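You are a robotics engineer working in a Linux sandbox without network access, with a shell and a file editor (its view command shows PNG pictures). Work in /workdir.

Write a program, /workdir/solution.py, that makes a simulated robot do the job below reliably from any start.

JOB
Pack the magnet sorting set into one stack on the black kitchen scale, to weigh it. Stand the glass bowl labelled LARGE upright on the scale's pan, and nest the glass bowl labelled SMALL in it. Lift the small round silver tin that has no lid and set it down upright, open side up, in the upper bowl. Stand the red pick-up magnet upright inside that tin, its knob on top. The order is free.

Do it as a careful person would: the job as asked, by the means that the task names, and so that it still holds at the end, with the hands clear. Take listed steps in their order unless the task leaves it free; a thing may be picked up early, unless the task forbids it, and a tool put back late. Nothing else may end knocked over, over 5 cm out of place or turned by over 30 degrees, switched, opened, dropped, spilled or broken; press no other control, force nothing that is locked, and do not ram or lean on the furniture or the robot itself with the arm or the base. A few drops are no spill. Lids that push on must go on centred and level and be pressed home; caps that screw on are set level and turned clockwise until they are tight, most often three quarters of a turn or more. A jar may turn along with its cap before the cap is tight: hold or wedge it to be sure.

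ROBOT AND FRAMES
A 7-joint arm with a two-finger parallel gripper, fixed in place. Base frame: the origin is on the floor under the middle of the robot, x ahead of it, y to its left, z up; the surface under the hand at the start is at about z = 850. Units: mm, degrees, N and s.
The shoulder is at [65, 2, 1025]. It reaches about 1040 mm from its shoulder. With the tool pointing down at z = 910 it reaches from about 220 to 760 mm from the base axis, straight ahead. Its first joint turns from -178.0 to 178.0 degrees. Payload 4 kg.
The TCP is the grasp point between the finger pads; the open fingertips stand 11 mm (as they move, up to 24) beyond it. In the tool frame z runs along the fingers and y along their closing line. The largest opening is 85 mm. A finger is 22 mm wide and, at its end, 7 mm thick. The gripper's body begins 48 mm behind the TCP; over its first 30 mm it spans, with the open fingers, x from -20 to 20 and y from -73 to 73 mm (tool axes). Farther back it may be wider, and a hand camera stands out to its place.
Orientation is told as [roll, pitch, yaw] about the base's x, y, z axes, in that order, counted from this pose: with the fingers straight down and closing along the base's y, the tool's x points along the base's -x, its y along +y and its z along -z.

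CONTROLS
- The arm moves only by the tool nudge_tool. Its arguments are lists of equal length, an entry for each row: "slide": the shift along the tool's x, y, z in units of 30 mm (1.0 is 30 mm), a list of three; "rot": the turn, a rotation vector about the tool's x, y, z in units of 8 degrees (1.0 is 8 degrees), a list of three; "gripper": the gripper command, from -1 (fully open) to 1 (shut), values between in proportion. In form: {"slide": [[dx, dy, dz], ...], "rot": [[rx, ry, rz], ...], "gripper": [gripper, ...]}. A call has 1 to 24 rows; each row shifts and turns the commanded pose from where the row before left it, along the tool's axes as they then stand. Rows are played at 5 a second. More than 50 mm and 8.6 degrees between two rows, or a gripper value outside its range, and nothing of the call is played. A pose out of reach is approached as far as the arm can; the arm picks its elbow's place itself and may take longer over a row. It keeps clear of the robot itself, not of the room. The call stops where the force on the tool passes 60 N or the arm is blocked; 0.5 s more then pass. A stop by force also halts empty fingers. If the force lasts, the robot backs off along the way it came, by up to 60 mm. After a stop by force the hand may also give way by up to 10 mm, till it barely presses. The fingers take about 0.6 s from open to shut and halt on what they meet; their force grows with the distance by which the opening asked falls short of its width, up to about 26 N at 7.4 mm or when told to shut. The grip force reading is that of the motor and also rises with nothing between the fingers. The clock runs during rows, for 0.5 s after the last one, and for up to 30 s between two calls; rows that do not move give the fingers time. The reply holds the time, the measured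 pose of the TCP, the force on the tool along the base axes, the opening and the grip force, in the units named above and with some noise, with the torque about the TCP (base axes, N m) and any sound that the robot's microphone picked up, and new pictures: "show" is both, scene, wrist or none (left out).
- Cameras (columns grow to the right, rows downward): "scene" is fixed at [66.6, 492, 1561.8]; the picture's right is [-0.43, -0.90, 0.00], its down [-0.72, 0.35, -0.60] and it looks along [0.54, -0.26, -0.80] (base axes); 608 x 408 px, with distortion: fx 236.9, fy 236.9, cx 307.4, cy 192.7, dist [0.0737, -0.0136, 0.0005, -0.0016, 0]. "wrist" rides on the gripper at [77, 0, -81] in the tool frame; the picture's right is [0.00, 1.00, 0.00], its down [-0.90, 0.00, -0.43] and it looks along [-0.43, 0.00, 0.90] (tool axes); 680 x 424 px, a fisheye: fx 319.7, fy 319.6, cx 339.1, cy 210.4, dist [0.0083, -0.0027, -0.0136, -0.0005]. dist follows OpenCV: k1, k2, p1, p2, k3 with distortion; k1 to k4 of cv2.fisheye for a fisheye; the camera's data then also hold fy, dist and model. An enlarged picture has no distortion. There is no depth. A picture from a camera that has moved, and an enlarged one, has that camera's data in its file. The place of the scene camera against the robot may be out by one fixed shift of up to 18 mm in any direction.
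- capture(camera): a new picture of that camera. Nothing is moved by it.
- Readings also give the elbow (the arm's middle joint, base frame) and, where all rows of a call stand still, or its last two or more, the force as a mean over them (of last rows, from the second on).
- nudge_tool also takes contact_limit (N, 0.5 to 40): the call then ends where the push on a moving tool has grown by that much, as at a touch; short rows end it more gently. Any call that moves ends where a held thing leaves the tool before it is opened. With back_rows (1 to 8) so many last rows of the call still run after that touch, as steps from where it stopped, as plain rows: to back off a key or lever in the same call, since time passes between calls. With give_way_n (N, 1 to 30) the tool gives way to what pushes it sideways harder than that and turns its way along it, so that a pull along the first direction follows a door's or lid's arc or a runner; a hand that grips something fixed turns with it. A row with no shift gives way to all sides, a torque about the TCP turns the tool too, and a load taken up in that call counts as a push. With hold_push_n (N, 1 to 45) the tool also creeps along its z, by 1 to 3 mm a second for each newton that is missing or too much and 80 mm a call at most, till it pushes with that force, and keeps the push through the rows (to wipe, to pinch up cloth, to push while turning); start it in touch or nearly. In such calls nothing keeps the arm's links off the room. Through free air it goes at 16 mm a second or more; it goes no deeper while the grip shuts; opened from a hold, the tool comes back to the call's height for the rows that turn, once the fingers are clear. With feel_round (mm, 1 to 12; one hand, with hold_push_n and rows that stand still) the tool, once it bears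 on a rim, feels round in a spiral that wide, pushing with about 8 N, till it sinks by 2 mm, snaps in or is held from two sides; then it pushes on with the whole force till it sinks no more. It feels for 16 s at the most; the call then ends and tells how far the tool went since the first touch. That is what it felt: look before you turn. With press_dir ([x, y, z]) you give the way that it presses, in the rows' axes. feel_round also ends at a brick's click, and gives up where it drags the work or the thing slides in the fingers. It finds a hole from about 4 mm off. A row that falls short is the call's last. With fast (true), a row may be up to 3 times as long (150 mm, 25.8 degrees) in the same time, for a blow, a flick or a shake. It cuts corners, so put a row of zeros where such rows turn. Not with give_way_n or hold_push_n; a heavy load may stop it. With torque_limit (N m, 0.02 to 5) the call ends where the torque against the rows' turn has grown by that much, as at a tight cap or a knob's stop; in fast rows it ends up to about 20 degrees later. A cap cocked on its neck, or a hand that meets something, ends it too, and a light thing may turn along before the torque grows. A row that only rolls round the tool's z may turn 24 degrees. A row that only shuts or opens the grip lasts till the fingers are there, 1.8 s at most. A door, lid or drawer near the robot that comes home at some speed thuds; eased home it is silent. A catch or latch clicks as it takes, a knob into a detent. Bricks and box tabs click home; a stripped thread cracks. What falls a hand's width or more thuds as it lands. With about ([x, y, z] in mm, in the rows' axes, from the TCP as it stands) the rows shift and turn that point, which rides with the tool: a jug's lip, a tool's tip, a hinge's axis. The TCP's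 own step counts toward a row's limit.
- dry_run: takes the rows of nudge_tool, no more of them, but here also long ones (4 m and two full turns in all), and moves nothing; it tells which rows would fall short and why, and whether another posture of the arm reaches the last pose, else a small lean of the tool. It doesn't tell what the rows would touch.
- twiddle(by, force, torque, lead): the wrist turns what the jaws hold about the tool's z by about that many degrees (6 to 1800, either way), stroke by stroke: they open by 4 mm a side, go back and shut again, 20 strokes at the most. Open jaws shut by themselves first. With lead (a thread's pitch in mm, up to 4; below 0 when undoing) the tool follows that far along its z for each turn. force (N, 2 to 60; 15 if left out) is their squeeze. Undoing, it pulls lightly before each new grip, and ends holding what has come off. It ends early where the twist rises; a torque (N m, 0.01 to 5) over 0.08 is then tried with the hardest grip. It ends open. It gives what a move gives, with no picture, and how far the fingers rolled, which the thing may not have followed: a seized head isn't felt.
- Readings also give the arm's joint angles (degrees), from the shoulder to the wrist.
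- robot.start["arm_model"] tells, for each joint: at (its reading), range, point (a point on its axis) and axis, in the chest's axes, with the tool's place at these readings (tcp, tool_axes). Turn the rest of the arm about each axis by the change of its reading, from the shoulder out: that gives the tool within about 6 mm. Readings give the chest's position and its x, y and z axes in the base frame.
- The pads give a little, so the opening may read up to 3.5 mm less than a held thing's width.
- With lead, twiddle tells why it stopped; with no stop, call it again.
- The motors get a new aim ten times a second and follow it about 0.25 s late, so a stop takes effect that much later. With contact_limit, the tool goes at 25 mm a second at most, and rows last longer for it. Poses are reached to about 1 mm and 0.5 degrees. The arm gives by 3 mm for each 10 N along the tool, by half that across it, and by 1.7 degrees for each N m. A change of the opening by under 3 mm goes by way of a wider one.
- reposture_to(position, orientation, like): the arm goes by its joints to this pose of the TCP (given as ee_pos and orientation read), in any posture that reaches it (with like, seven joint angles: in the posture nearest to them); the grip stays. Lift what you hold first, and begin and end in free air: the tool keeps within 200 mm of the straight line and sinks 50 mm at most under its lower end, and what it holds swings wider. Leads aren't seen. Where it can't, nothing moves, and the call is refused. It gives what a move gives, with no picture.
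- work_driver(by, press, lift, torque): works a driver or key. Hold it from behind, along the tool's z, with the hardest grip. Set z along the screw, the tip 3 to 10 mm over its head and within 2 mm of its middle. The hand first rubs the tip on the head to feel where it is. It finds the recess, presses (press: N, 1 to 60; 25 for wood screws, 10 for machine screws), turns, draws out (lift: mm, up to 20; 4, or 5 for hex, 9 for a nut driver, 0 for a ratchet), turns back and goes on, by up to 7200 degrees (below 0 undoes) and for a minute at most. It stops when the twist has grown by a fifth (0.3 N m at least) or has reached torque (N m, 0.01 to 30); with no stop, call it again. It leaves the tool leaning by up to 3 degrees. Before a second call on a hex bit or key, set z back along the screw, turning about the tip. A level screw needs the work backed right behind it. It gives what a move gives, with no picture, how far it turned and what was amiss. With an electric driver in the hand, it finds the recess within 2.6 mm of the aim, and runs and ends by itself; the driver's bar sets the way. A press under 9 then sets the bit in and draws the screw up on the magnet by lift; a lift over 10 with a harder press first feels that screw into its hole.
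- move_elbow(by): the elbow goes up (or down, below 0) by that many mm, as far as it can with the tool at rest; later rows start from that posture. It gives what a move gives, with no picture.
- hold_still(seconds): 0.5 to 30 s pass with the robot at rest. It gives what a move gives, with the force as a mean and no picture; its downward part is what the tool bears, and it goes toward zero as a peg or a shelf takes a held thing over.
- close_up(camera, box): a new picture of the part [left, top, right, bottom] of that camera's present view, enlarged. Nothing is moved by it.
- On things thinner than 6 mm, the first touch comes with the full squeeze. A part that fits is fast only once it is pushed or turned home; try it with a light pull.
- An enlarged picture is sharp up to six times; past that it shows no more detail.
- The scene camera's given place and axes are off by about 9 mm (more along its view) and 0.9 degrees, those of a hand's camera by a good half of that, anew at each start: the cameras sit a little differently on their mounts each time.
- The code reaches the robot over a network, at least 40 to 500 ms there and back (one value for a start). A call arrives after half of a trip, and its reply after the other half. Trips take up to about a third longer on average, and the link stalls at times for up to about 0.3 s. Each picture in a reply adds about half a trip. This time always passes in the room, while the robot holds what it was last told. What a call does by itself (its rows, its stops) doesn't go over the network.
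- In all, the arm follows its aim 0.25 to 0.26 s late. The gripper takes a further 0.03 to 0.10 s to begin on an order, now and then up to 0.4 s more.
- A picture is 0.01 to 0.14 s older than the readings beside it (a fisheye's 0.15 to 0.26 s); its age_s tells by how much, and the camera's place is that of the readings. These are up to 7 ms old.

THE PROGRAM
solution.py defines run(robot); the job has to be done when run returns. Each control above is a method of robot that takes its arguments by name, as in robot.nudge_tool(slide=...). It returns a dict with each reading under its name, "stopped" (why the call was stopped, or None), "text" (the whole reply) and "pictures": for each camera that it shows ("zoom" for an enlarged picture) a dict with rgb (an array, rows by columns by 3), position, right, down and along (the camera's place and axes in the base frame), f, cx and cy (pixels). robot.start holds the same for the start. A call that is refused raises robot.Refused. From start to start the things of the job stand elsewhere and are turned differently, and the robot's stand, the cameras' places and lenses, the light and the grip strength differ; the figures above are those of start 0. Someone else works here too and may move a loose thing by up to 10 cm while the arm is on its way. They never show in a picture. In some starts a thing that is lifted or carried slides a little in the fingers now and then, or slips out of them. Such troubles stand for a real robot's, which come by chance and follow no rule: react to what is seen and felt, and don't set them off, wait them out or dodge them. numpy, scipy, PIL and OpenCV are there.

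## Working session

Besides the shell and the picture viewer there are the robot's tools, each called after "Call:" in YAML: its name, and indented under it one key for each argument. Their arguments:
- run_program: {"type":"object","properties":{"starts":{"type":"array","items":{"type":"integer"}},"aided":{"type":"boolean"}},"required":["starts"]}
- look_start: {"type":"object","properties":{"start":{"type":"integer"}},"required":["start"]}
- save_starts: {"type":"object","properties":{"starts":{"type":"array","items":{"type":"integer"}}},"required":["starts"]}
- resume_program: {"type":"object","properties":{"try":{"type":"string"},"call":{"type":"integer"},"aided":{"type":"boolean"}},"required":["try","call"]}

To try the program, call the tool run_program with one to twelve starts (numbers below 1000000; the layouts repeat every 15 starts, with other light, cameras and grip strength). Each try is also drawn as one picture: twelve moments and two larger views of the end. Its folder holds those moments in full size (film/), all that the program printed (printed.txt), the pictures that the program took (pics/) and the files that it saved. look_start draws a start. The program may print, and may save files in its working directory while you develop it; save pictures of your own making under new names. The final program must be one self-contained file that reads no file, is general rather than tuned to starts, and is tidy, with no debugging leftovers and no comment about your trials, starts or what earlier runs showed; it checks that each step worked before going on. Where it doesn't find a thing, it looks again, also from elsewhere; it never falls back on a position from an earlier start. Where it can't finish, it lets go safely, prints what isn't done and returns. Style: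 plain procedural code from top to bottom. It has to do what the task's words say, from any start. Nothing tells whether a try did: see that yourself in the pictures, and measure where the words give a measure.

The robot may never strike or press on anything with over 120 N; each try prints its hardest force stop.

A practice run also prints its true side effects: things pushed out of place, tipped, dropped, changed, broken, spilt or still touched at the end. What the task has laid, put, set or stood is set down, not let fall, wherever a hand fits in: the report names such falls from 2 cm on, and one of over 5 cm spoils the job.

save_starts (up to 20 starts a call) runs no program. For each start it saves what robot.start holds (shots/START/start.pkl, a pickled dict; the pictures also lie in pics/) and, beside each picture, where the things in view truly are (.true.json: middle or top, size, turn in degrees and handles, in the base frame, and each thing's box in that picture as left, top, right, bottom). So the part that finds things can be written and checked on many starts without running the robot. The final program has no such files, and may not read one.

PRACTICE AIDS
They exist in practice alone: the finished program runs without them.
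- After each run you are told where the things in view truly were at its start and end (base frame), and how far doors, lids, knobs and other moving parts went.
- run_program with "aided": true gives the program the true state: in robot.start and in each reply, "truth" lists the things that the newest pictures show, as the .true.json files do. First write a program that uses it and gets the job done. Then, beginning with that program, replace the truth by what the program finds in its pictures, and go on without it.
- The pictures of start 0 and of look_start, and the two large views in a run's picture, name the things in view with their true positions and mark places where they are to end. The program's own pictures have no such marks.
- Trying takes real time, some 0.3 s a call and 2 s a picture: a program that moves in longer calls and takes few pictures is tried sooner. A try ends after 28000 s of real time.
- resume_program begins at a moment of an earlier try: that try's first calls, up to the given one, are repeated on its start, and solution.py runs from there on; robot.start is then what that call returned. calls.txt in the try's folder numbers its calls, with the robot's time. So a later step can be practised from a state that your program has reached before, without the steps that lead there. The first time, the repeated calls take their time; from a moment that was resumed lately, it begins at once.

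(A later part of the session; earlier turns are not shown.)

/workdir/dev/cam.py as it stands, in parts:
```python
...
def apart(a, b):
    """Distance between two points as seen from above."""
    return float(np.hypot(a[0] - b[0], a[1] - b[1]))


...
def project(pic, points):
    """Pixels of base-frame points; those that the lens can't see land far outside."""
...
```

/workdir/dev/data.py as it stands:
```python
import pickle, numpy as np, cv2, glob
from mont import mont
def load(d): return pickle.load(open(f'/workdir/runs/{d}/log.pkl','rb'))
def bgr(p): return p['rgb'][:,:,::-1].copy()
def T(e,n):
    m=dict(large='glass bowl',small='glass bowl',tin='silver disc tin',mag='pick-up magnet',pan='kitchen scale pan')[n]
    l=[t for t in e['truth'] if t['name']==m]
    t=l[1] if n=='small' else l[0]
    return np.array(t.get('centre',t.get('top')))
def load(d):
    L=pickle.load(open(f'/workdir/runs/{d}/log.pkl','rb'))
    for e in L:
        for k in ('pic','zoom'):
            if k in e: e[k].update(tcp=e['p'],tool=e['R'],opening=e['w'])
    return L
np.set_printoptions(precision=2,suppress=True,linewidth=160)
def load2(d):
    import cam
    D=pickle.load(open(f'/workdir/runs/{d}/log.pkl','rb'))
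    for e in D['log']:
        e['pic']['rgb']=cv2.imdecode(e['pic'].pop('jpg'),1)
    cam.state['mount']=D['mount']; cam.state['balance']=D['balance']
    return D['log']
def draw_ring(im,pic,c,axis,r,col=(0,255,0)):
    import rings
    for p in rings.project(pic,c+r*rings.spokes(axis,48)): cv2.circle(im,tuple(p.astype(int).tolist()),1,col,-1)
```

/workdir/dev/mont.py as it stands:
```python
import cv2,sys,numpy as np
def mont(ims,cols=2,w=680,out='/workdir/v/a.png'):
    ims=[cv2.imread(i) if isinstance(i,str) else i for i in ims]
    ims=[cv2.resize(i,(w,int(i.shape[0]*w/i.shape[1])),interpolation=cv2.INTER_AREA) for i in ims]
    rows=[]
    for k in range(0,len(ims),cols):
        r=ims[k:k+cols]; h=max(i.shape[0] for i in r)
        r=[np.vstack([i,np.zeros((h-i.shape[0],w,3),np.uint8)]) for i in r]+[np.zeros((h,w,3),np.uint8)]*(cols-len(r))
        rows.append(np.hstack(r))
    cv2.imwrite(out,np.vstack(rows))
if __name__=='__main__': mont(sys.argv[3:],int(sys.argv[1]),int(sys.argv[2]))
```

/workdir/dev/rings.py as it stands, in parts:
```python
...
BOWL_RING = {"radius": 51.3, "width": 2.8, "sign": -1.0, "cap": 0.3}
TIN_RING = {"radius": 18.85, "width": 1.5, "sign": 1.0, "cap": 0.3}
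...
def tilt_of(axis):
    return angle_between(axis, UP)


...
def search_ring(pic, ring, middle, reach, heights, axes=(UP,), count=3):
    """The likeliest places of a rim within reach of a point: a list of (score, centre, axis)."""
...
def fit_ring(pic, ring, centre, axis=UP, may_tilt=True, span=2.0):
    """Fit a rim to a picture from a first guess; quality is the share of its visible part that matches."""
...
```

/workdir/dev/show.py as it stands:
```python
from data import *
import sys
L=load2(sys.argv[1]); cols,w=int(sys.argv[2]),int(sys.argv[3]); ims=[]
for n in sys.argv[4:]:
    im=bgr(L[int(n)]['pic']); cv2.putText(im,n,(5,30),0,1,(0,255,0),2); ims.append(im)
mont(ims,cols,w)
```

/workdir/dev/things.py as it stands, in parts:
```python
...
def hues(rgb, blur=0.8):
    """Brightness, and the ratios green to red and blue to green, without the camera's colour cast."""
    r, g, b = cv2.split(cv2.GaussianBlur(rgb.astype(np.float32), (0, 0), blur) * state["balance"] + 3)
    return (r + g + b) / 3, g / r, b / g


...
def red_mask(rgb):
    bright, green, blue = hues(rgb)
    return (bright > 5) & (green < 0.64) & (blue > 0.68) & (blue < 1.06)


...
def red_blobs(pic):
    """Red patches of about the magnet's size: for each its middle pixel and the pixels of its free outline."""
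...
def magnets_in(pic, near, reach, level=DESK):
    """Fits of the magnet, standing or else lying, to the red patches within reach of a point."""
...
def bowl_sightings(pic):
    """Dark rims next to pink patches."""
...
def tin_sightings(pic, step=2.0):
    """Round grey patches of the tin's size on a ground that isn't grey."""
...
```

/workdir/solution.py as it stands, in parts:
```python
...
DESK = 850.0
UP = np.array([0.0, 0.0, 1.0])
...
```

View /workdir/v/b.png

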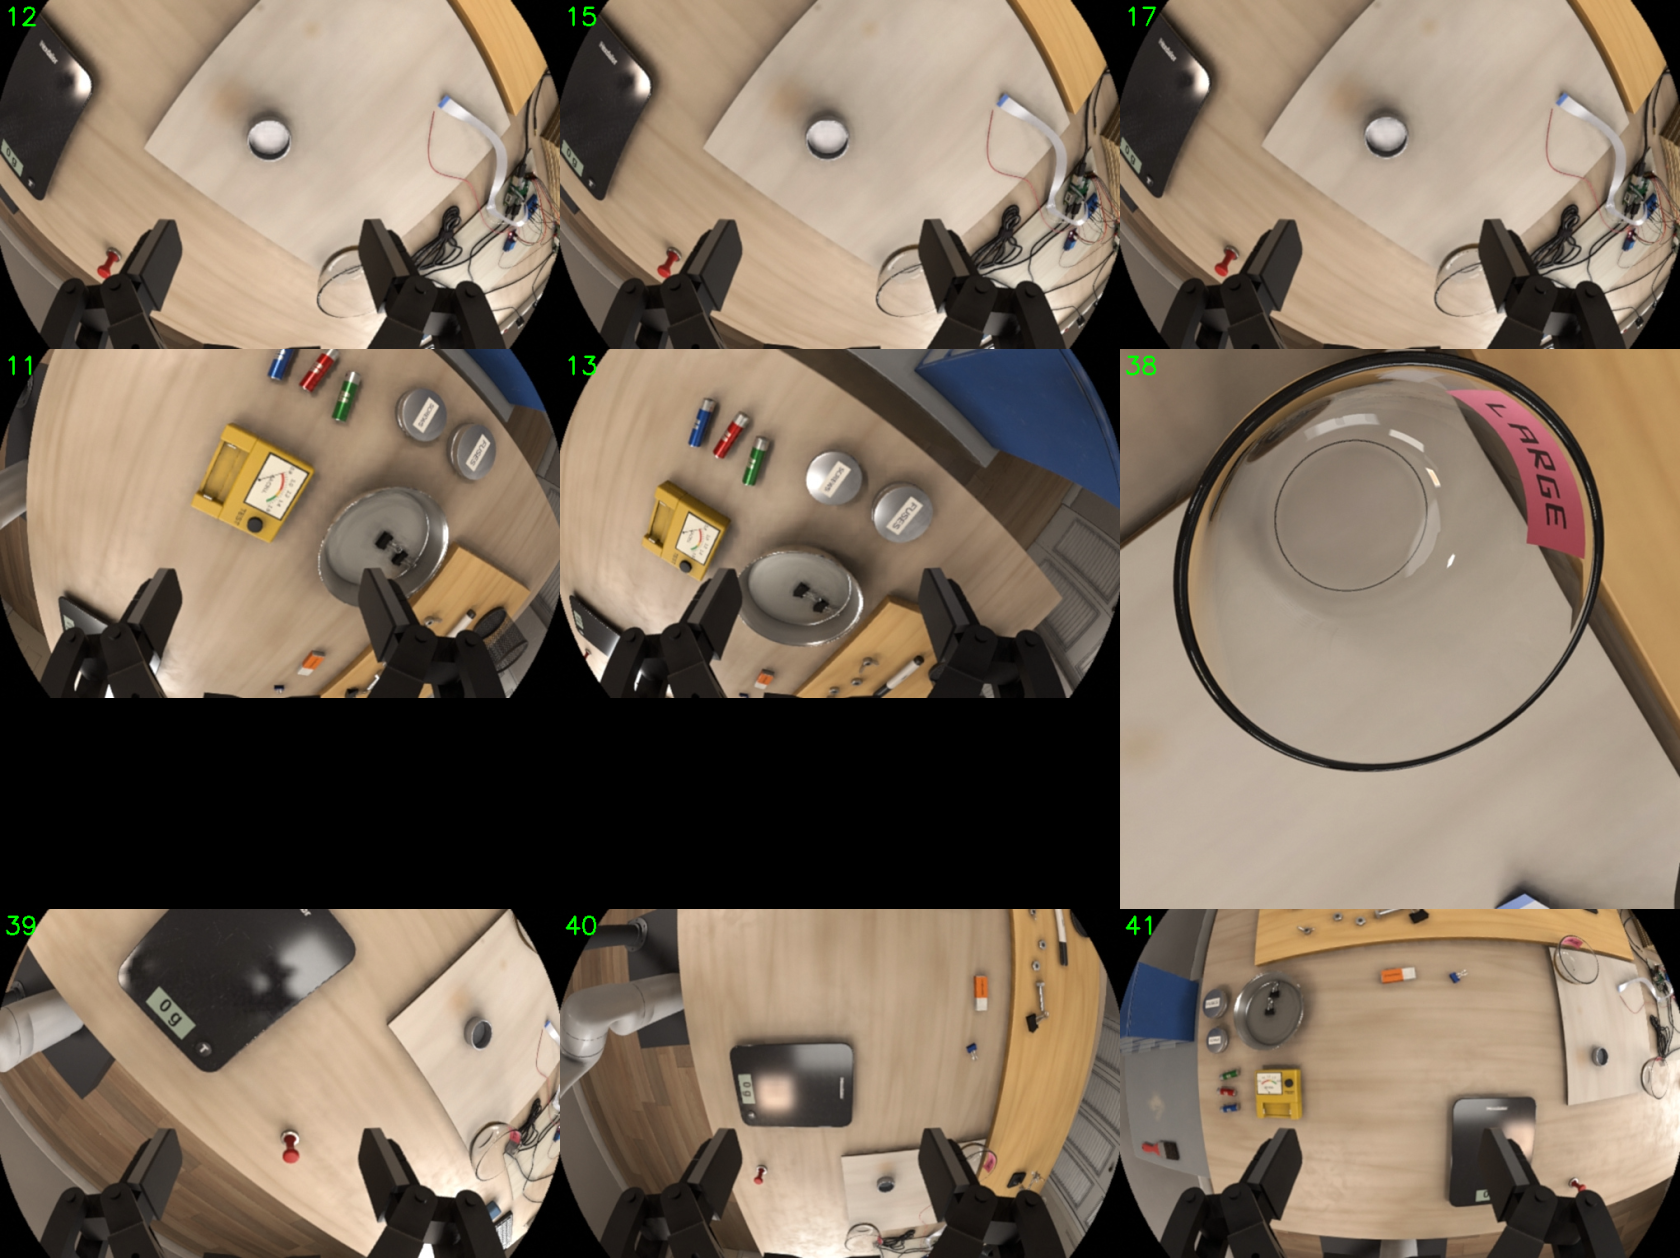

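View /workdir/v/a.png

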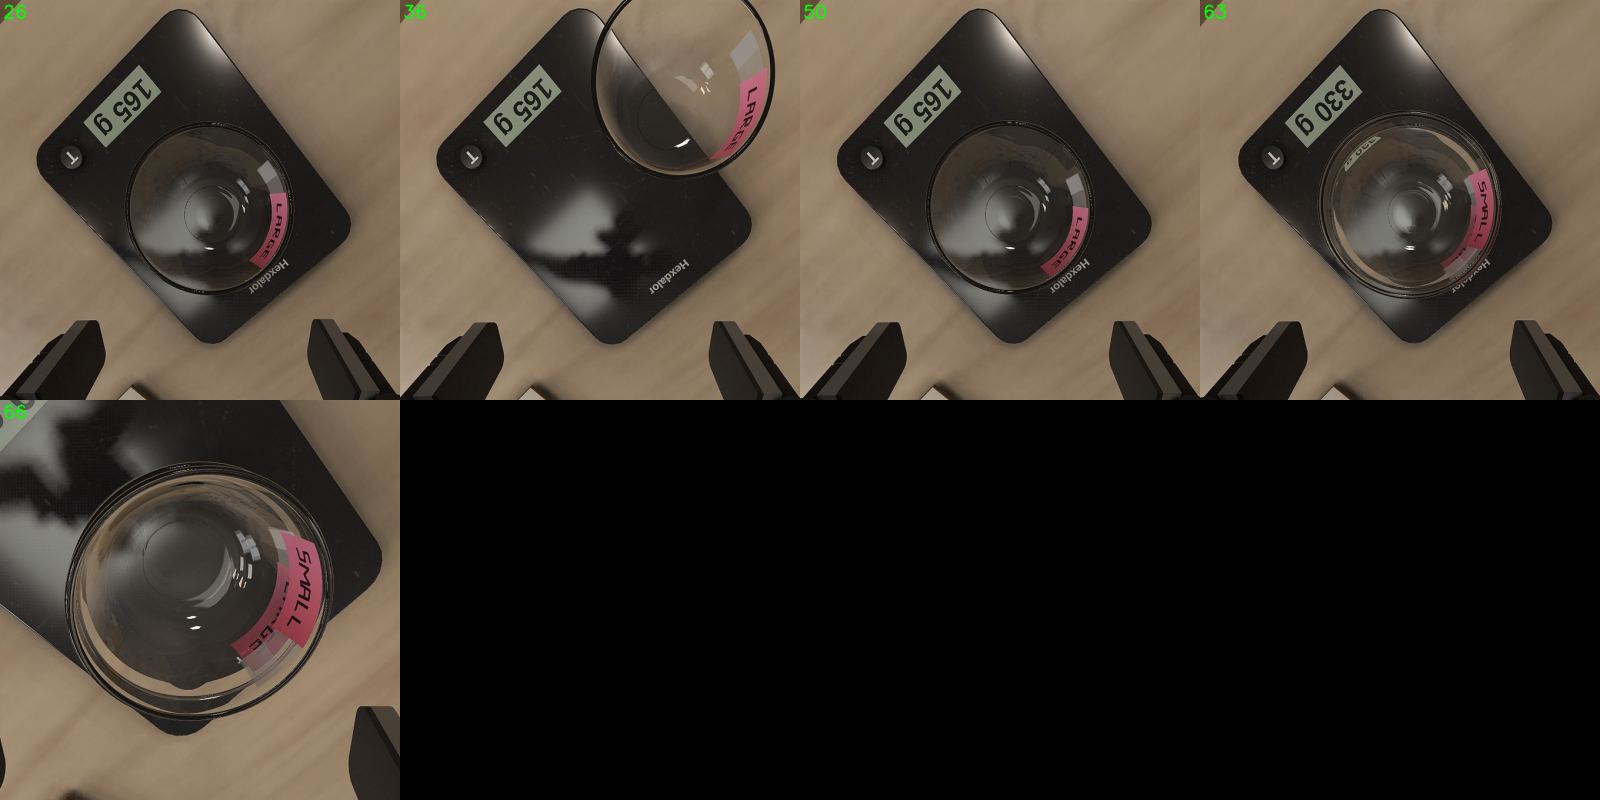

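```bash
cd /workdir/dev; cat > t20.py <<'E'
from data import *
from things import *
L=load2('012_start8')
for n,e in enumerate(L[:52]):
    p=e['pic']
    if e['kind']!='wide': continue
    px=project(p,np.array([499,-634,917.]))
    if 0<px[0]<680 and 0<px[1]<424:
        s=[(round(a,2),c) for a,c in bowl_sightings(p) if apart(c,[499,-634])<70]
        d=search_ring(p,BOWL_RING,np.array([499,-634,917.]),65,DESK+np.array([55,67,80]),count=2)
        print(n,p['tcp'],px,s,[(round(a,2),c) for a,c,_ in d])
E
python3 t20.py; python3 show.py 012_start8 2 680 35 14 8 4
```

```text
2 [ 481.7   -1.1 1217. ] [655.67 206.95] [] [(0.33, array([ 499.33, -635.53,  917.  ])), (0.3, array([ 499.33, -616.87,  930.  ]))]
3 [ 428.9 -218.9 1221.2] [373.35 255.07] [(0.37, array([ 498.7 , -632.49,  917.  ]))] [(0.36, array([ 499.33, -633.67,  917.  ])), (0.34, array([ 497.47, -615.  ,  930.  ]))]
4 [ 430.   -52.8 1198. ] [368.56 406.83] [] [(0.34, array([ 504.93, -577.67,  917.  ])), (0.34, array([ 504.93, -598.2 ,  905.  ]))]
6 [ 353.2 -184.2 1052. ] [571.4  368.86] [] [(0.28, array([ 555.33, -648.6 ,  917.  ])), (0.27, array([ 551.6, -659.8,  917. ]))]
7 [ 429.1 -218.3 1219.6] [373.63 256.1 ] [(0.37, array([ 498.08, -632.96,  917.  ]))] [(0.35, array([ 499.33, -633.67,  917.  ])), (0.32, array([ 499.33, -648.6 ,  905.  ]))]
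8 [ 330.9 -280.9 1059.3] [606.07 296.76] [] [(0.37, array([ 465.73, -572.07,  930.  ])), (0.35, array([ 473.2 , -590.73,  917.  ]))]
9 [ 245.4 -413.4 1023.6] [666.4   55.02] [] [(0.39, array([ 493.73, -609.4 ,  905.  ])), (0.39, array([ 486.27, -598.2 ,  917.  ]))]
12 [ 538.3 -432.4 1023. ] [437.56 354.68] [] [(0.45, array([ 490. , -648.6,  905. ])), (0.43, array([ 497.47, -635.53,  917.  ]))]
14 [ 427.4 -219.2 1218.3] [373.82 255.51] [(0.34, array([ 498.58, -633.14,  917.  ]))] [(0.32, array([ 499.33, -633.67,  917.  ])), (0.29, array([ 499.33, -648.6 ,  905.  ]))]
15 [ 539.3 -434.  1023.9] [437.03 353.41] [] [(0.45, array([ 495.6 , -635.53,  917.  ])), (0.45, array([ 488.13, -648.6 ,  905.  ]))]
16 [ 329.3 -279.5 1061.9] [607.98 296.04] [] [(0.36, array([ 467.6 , -573.93,  930.  ])), (0.36, array([ 491.87, -616.87,  930.  ]))]
17 [ 538.2 -436.4 1023.6] [435.06 352.91] [] [(0.45, array([ 497.47, -635.53,  917.  ])), (0.45, array([ 490. , -648.6,  905. ]))]
18 [ 431.6  -49.7 1197.9] [368.69 408.02] [] [(0.34, array([ 506.8 , -594.47,  905.  ])), (0.34, array([ 504.93, -575.8 ,  917.  ]))]
19 [ 479.1   -0.7 1220.9] [654.42 204.57] [] [(0.32, array([ 499.33, -635.53,  917.  ])), (0.27, array([ 501.2 , -616.87,  930.  ]))]
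27 [ 484.7 -476.7 1052.3] [431.23 305.26] [] [(0.6, array([ 497.47, -633.67,  917.  ])), (0.55, array([ 491.87, -644.87,  905.  ]))]
35 [ 428.3 -221.1 1221.4] [372.33 254.72] [(0.36, array([ 498.95, -634.34,  917.  ]))] [(0.36, array([ 499.33, -633.67,  917.  ])), (0.31, array([ 499.33, -648.6 ,  905.  ]))]
39 [ 330.8 -281.3 1056.5] [607.62 299.26] [] [(0.36, array([ 465.73, -572.07,  930.  ])), (0.36, array([ 473.2 , -590.73,  917.  ]))]
40 [ 429.6  -46.1 1201.9] [369.27 406.87] [] [(0.34, array([ 504.93, -575.8 ,  917.  ])), (0.33, array([ 506.8 , -594.47,  905.  ]))]
41 [ 479.7   -1.3 1219.3] [655.17 204.37] [] [(0.32, array([ 499.33, -635.53,  917.  ])), (0.27, array([ 497.47, -652.33,  905.  ]))]
47 [ 479.4 -479.4 1055.8] [434.84 298.49] [] [(0.59, array([ 497.47, -635.53,  917.  ])), (0.56, array([ 493.73, -644.87,  905.  ]))]
```

View /workdir/v/a.png

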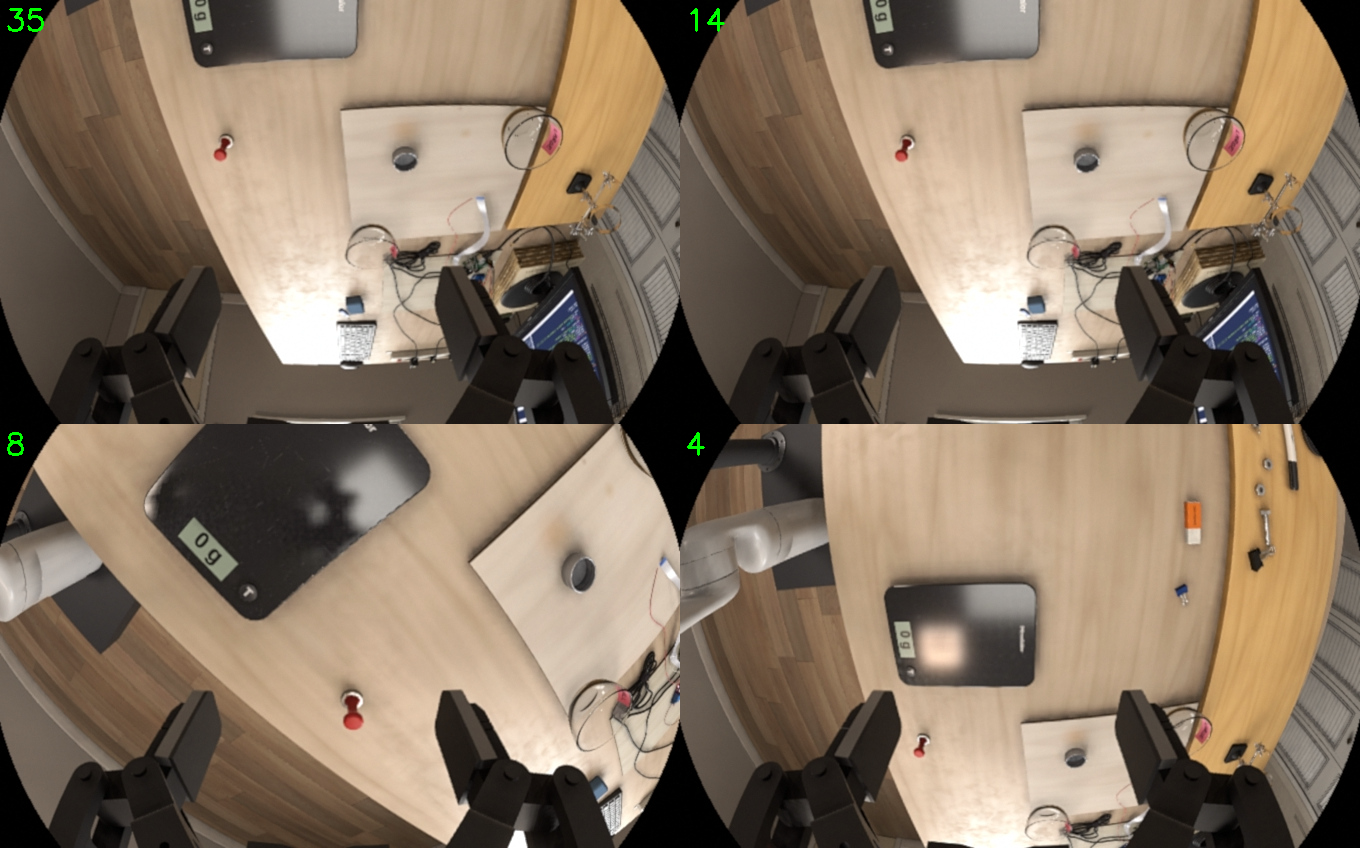

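```bash
cd /workdir/runs; sed -n 20,76p 012_start12/out.txt | cut -c1-170; cat 012_start12/printed.txt | head; sed -n 55,100p 012_start12/calls.txt | cut -c1-150
```

```text
  53.3   refit -> #10 tin [595.7 192.4 872.2] tilt 0 q 1.00 TRUE [595.0, 194.0, 871.0] tilt 0
  53.3  find -> (True, '[595.7 192.4 872.2] tilt 0 q 1.00', 'TRUE [595.0, 194.0, 871.0] tilt 0')
  53.3  find SMALL
  53.3   sightings -> ('SMALL', [array([782.1, 241.8, 917. ]), array([549.7, -35. , 917. ])])
  56.1   rough_fits -> #11 SMALL ['[782.  238.7 890.3] tilt 1 q 1.00']
  56.1   refit -> #12 SMALL [782.4 238.3 890.5] tilt 1 q 1.00 TRUE [549.0, -34.0, 890.0] tilt 0
  56.1   read_label -> {'LARGE': 0.92, 'SMALL': 0.59}
  59.7   rough_fits -> #13 SMALL ['[549.8 -35.6 890.2] tilt 1 q 1.00', '[ 629.1 -100.7  947.3] tilt 6 q 0.51']
  59.7   refit -> #14 SMALL [550.2 -36.1 890.4] tilt 2 q 0.99 TRUE [549.0, -34.0, 890.0] tilt 0
  59.7   read_label -> {'LARGE': 0.5, 'SMALL': 0.87}
  59.7  find -> (True, '[549.8 -35.4 890.3] tilt 0 q 0.99', 'TRUE [549.0, -34.0, 890.0] tilt 0')
  59.7  find LARGE
  63.2   rough_fits -> #15 LARGE ['[782.2 238.4 890.2] tilt 1 q 1.00', '[ 696.4  334.  1045.5] tilt 58 q 0.60']
  63.2   refit -> #16 LARGE [782.6 238.3 890.3] tilt 1 q 1.00 TRUE [781.0, 240.0, 890.0] tilt 0
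  63.2   read_label -> {'LARGE': 0.92, 'SMALL': 0.59}
  63.2  find -> (True, '[782.5 238.5 890.3] tilt 0 q 1.00', 'TRUE [781.0, 240.0, 890.0] tilt 0')
  63.2  pick LARGE
  63.2   choose_grasp -> (0.0, 13)
  66.8   refit -> #18 LARGE [782.6 238.2 890.7] tilt 2 q 0.99 TRUE [781.0, 240.0, 890.0] tilt 0
  70.4   refit -> #20 LARGE [782.5 237.9 891.4] tilt 2 q 0.98 TRUE [781.0, 240.0, 890.0] tilt 0
  71.8  pick -> (True, 4.9)
  71.8  put_on_stack LARGE
  78.2   carry -> (True, array([384. , 375.9, 943.2]), 4.9)
  79.0   scale_score -> #21 0.45 [402. 414. 868.]
  79.0   refit -> #22 LARGE [414.9 410.5 916.5] tilt 2 q 1.00 TRUE [417.0, 413.0, 912.0] tilt 1
  79.0   track_held -> [417.7 414.4 913.9] tilt 0 q 0.00
  82.1   refit -> #24 LARGE [416.2 409.6 921.3] tilt 2 q 0.99 TRUE [419.0, 413.0, 916.0] tilt 1
  82.1   track_held -> [419.4 413.7 918.1] tilt 0 q 0.00
  86.1   stopped: stopped in row 12: the force on the tool changed by as much  [386.4, 376.3, 926.3] [0.1, 0.0, -0.7] w 4.9
  86.1   lower -> 1.8 seat [420. 414. 868.]
  89.0  check_stack 
  92.3   refit -> #26 LARGE [421.3 414.1 897.2] tilt 8 q 0.84 TRUE [420.0, 413.0, 896.0] tilt 0
  92.3  check_stack -> ['LARGE']
  92.3  find SMALL
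  96.1   rough_fits -> #27 SMALL ['[549.5 -35.7 890.1] tilt 1 q 1.00', '[ 705.9 -151.6  878.2] tilt 17 q 0.56']
  96.1   refit -> #28 SMALL [549.9 -36.  890.3] tilt 2 q 0.98 TRUE [549.0, -34.0, 890.0] tilt 0
  96.1   read_label -> {'LARGE': 0.5, 'SMALL': 0.87}
  96.1  find -> (True, '[549.6 -35.4 890.3] tilt 0 q 0.98', 'TRUE [549.0, -34.0, 890.0] tilt 0')
  96.1  pick SMALL
  96.1   choose_grasp -> (0.0, 13)
  99.7   refit -> #30 SMALL [550.1 -36.2 891.1] tilt 1 q 0.85 TRUE [549.0, -34.0, 890.0] tilt 0
 104.7   refit -> #32 SMALL [549.1 -34.3 889.1] tilt 2 q 0.82 TRUE [549.0, -34.0, 890.0] tilt 0
 106.0  pick -> (True, 5.2)
 106.0  put_on_stack SMALL
 114.3   carry -> (True, array([384.1, 371.7, 995.4]), 5.5)
 115.1   refit -> #34 LARGE None TRUE [393.0, 493.0, 896.0] tilt 0
 115.1   set_down ('SMALL', array([549.9, -35.1, 862.8]))
 120.8    carry -> (True, array([498. , -30.5, 995.5]), 5.5)
 123.9    stopped: stopped in row 3: the force on the tool changed by as much a [498.5, -30.4, 937.2] [-0.3, 0.1, 0.3] w 5.3
 123.9    lower -> 15.8 seat [549.9 -35.1 862.8]
 127.1  check_stack 
 132.1   refit -> #36 SMALL None TRUE [555.0, -46.0, 890.0] tilt 0
 132.1   refit -> #36 LARGE None TRUE [393.0, 493.0, 896.0] tilt 0
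 132.1   find scale
 135.6    scale_score -> #37 0.72 [399. 417. 868.]
 135.6   find -> (True, '[417. 417. 868.] tilt 0 q 0.00', 'TRUE [418.0, 415.0, 868.0] tilt None')
 135.6  check_stack -> []
Could not find: LARGE
Not on the stack: LARGE, SMALL, tin, magnet
55 91.5 s nudge_tool
56 92.3 s nudge_tool
57 92.3 s close_up
58 95.4 s nudge_tool
59 96.1 s nudge_tool
60 96.4 s close_up
61 97.7 s nudge_tool
62 98.9 s nudge_tool
63 99.7 s nudge_tool
64 99.8 s close_up
65 102.4 s nudge_tool
66 103.2 s nudge_tool
67 104.0 s nudge_tool
68 104.7 s nudge_tool
69 104.8 s close_up
70 106.0 s nudge_tool
71 107.6 s nudge_tool
72 111.2 s nudge_tool
73 112.3 s nudge_tool
74 114.3 s nudge_tool
75 115.1 s nudge_tool
76 115.2 s close_up
77 118.8 s nudge_tool
78 120.8 s nudge_tool
79 122.8 s nudge_tool
80 123.9 s nudge_tool
81 124.9 s nudge_tool
82 126.1 s nudge_tool
83 127.1 s nudge_tool
84 128.4 s nudge_tool
85 131.3 s nudge_tool
86 132.1 s nudge_tool
87 132.2 s close_up
88 134.0 s nudge_tool
89 135.6 s nudge_tool
90 137.2 s nudge_tool
91 138.0 s nudge_tool
92 139.3 s nudge_tool
93 140.1 s nudge_tool
94 140.3 s close_up
95 141.7 s nudge_tool
96 143.0 s nudge_tool
97 143.7 s nudge_tool
98 143.8 s close_up
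99 146.5 s nudge_tool
100 147.2 s nudge_tool
```

```bash
cd /workdir/dev; cat > t21.py <<'E'
from data import *
from things import *
L=load2('012_start8')
for n in (2,3,4,7,8):
    p=L[n]['pic']
    px=project(p,np.array([253,-404,880.]))
    u,v=px.astype(int)
    b,g,bl=hues(p['rgb'])
    print(n,px,red_mask(p['rgb'])[v-15:v+15,u-15:u+15].sum(),[(m,len(o)) for m,o in red_blobs(p)],[(f['centre'],round(tilt_of(f['axis'])),round(f['quality'],2)) for f in magnets_in(p,p['tcp'],700)])
for n in (12,15):
    p=L[n]['pic']
    G=search_ring(p,TIN_RING,np.array([542,-440,875.]),125,DESK+18.7+np.array([0, 6, 12, 18, 27, 36, 44]),[UP],4)
    print([(round(s,2),c) for s,c,_ in G]); print([(f['centre'],round(f['quality'],2)) for f in [fit_ring(p,TIN_RING,c,a) for _,c,a in G]], tin_sightings(p))
    print(fit_ring(p,TIN_RING,np.array([541,-435,880.5])))
print([ (e['pic']['rgb'].shape, round(e['pic']['f'])) for e in L if e['kind']=='zoom'][:8])
p=L[12]['pic']; u,v=project(p,np.array([541,-435,880.5])).astype(int)
cv2.imwrite('../v/a.png',cv2.resize(bgr(p)[v-45:v+45,u-45:u+45],None,fx=6,fy=6,interpolation=cv2.INTER_CUBIC))
E
python3 t21.py
```

```text
2 [557.17 340.2 ] 86 [(array([ 36.76, 290.64]), 55), (array([128.83, 222.31]), 42), (array([552.2 ,  42.45]), 34)] [(array([317.29, 646.19, 855.89]), 12, 0.22), (array([485.26, 371.43, 879.83]), 129, 0.4), (array([ 785.9 , -382.31,  850.25]), 5, 0.38)]
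3 [223.42 150.48] 184 [(array([394.6 , 250.72]), 21), (array([223.25, 149.66]), 53), (array([552.41, 141.92]), 51)] [(array([ 567.42, -724.51,  858.74]), 84, 0.43), (array([ 251.8 , -411.16,  843.77]), 6, 0.43), (array([ 796.01, -373.46,  852.23]), 14, 0.27)]
4 [240.15 324.54] 114 [(array([239.98, 323.71]), 42)] [(array([ 234.89, -439.53,  862.18]), 86, 0.48)]
7 [223.33 151.76] 178 [(array([223.33, 150.94]), 52), (array([552.78, 143.27]), 52)] [(array([ 259.63, -398.93,  861.08]), 98, 0.5), (array([ 824.08, -416.5 ,  853.24]), 65, 0.38)]
8 [353.   289.62] 410 [(array([352.05, 289.06]), 81)] [(array([ 244.89, -412.79,  836.14]), 3, 0.68)]
[(0.25, array([ 417. , -422. ,  912.7])), (0.25, array([ 417. , -421. ,  912.7])), (0.25, array([ 417. , -420. ,  912.7])), (0.25, array([ 417. , -419. ,  912.7]))]
[(array([ 417. , -422. ,  912.7]), 0.0), (array([ 417. , -421. ,  912.7]), 0.0), (array([ 417. , -420. ,  912.7]), 0.0), (array([ 417. , -419. ,  912.7]), 0.0)] [(0.511407732963562, array([ 538., -438.,  875.])), (0.25726884603500366, array([ 782., -758.,  875.])), (0.21598629653453827, array([ 738., -694.,  875.])), (0.21451659500598907, array([ 778., -850.,  875.]))]
{'centre': array([ 539.29, -436.17,  881.09]), 'axis': array([-0.05, -0.03,  1.  ]), 'quality': 0.8333333333333334, 'seen': 1.0}
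[(0.25, array([ 417. , -424. ,  912.7])), (0.25, array([ 417. , -423. ,  912.7])), (0.25, array([ 417. , -422. ,  912.7])), (0.25, array([ 417. , -421. ,  912.7]))]
[(array([ 417. , -424. ,  912.7]), 0.0), (array([ 417. , -423. ,  912.7]), 0.0), (array([ 417. , -422. ,  912.7]), 0.0), (array([ 417. , -421. ,  912.7]), 0.0)] [(0.5154794454574585, array([ 538., -436.,  875.])), (0.28733956813812256, array([ 270., -204.,  875.])), (0.25266027450561523, array([ 440., -258.,  875.])), (0.22005465626716614, array([ 738., -694.,  875.]))]
{'centre': array([ 539.01, -436.18,  880.56]), 'axis': array([-0.02, -0.03,  1.  ]), 'quality': 0.7277777777777777, 'seen': 1.0}
[((680, 680, 3), 1868), ((680, 680, 3), 898), ((680, 680, 3), 961), ((680, 680, 3), 1035), ((680, 680, 3), 969), ((680, 680, 3), 1025), ((680, 680, 3), 879), ((680, 680, 3), 603)]
```

View /workdir/v/a.png

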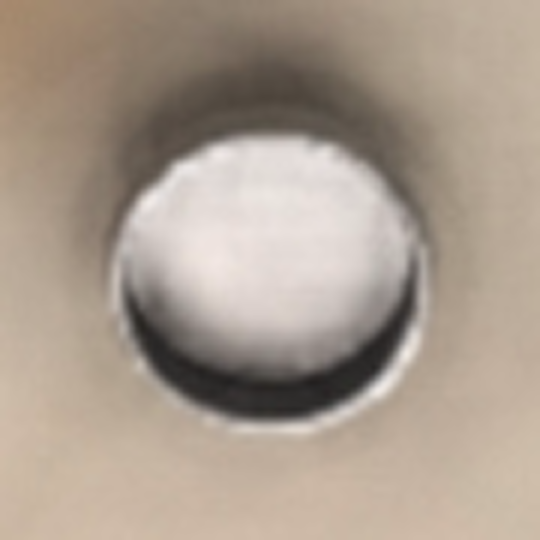

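```bash
cd /workdir; python3 - <<'E'
import json,glob,collections
D=collections.defaultdict(set)
for s in range(15):
    for f in glob.glob(f'shots/{s}/pics/*scene.true.json'):
        T=json.load(open(f))
        T=T if isinstance(T,list) else T.get('things',T)
        for t in T: D[t['name']].add((tuple(t.get('size',())),))
        g=lambda n:[ [round(v) for v in t.get('centre',t.get('top'))[:2]] for t in T if t['name']==n]
        print(s,'pan',g('kitchen scale pan'),'bowls',g('glass bowl'),'tin',g('silver disc tin'),'mag',g('pick-up magnet'))
for k,v in D.items(): print(k,list(v)[:3])
E
```

```text
0 pan [[368, 465]] bowls [[731, 290], [499, 16]] tin [[548, 254]] mag [[325, 316]]
1 pan [[368, 415]] bowls [[731, 240], [499, -34]] tin [[529, 171]] mag [[255, 79]]
2 pan [[418, 365]] bowls [[781, 190], [549, -84]] tin [[606, 103]] mag [[359, 12]]
3 pan [[368, 415]] bowls [[731, 240], [499, -34]] tin [[542, 142]] mag [[341, 86]]
4 pan [[368, 365]] bowls [[731, 190], [499, -84]] tin [[562, 134]] mag [[266, 227]]
5 pan [[368, 465]] bowls [[731, 290], [499, 16]] tin [[516, 232]] mag [[363, 170]]
6 pan [[418, 465]] bowls [[781, 290], [549, 16]] tin [[601, 205]] mag [[292, 142]]
7 pan [[368, 365]] bowls [[731, 190], [499, -84]] tin [[517, 118]] mag [[321, 179]]
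8 pan [[368, -185]] bowls [[731, -360], [499, -634]] tin [[541, -435]] mag [[253, -404]]
9 pan [[368, 415]] bowls [[731, 240], [499, -34]] tin [[552, 140]] mag [[252, 142]]
10 pan [[418, 415]] bowls [[781, 240], [549, -34]] tin [[619, 190]] mag [[427, 300]]
11 pan [[368, 365]] bowls [[731, 190], [499, -84]] tin [[569, 152]] mag [[229, 158]]
12 pan [[418, 415]] bowls [[781, 240], [549, -34]] tin [[595, 194]] mag [[456, -6]]
13 pan [[368, 465]] bowls [[731, 291], [499, 16]] tin [[541, 249]] mag [[285, 264]]
14 pan [[368, 365]] bowls [[731, 190], [499, -84]] tin [[561, 121]] mag [[181, 206]]
glass bowl [((105.0, 105.0, 56.0),)]
kitchen scale pan [((146.0, 140.0),)]
silver disc tin [((40.0, 40.0, 19.0),)]
pick-up magnet [((25.0, 25.0, 45.0),)]
plywood base board [((315.0, 335.0, 12.0),)]
tied cable bundle [((101.0, 126.0, 18.0),)]
video cable [((),)]
foam screen wiper [((),)]
bend of the ribbon cable [((),)]
red magnet lead [((),)]
white jumper wire [((),)]
usb stick [((58.0, 18.0, 9.0),)]
kitchen scale tare button [((),)]
kitchen scale [((170.0, 220.0, 18.0),)]
blue binder clip jaw [((),)]
```

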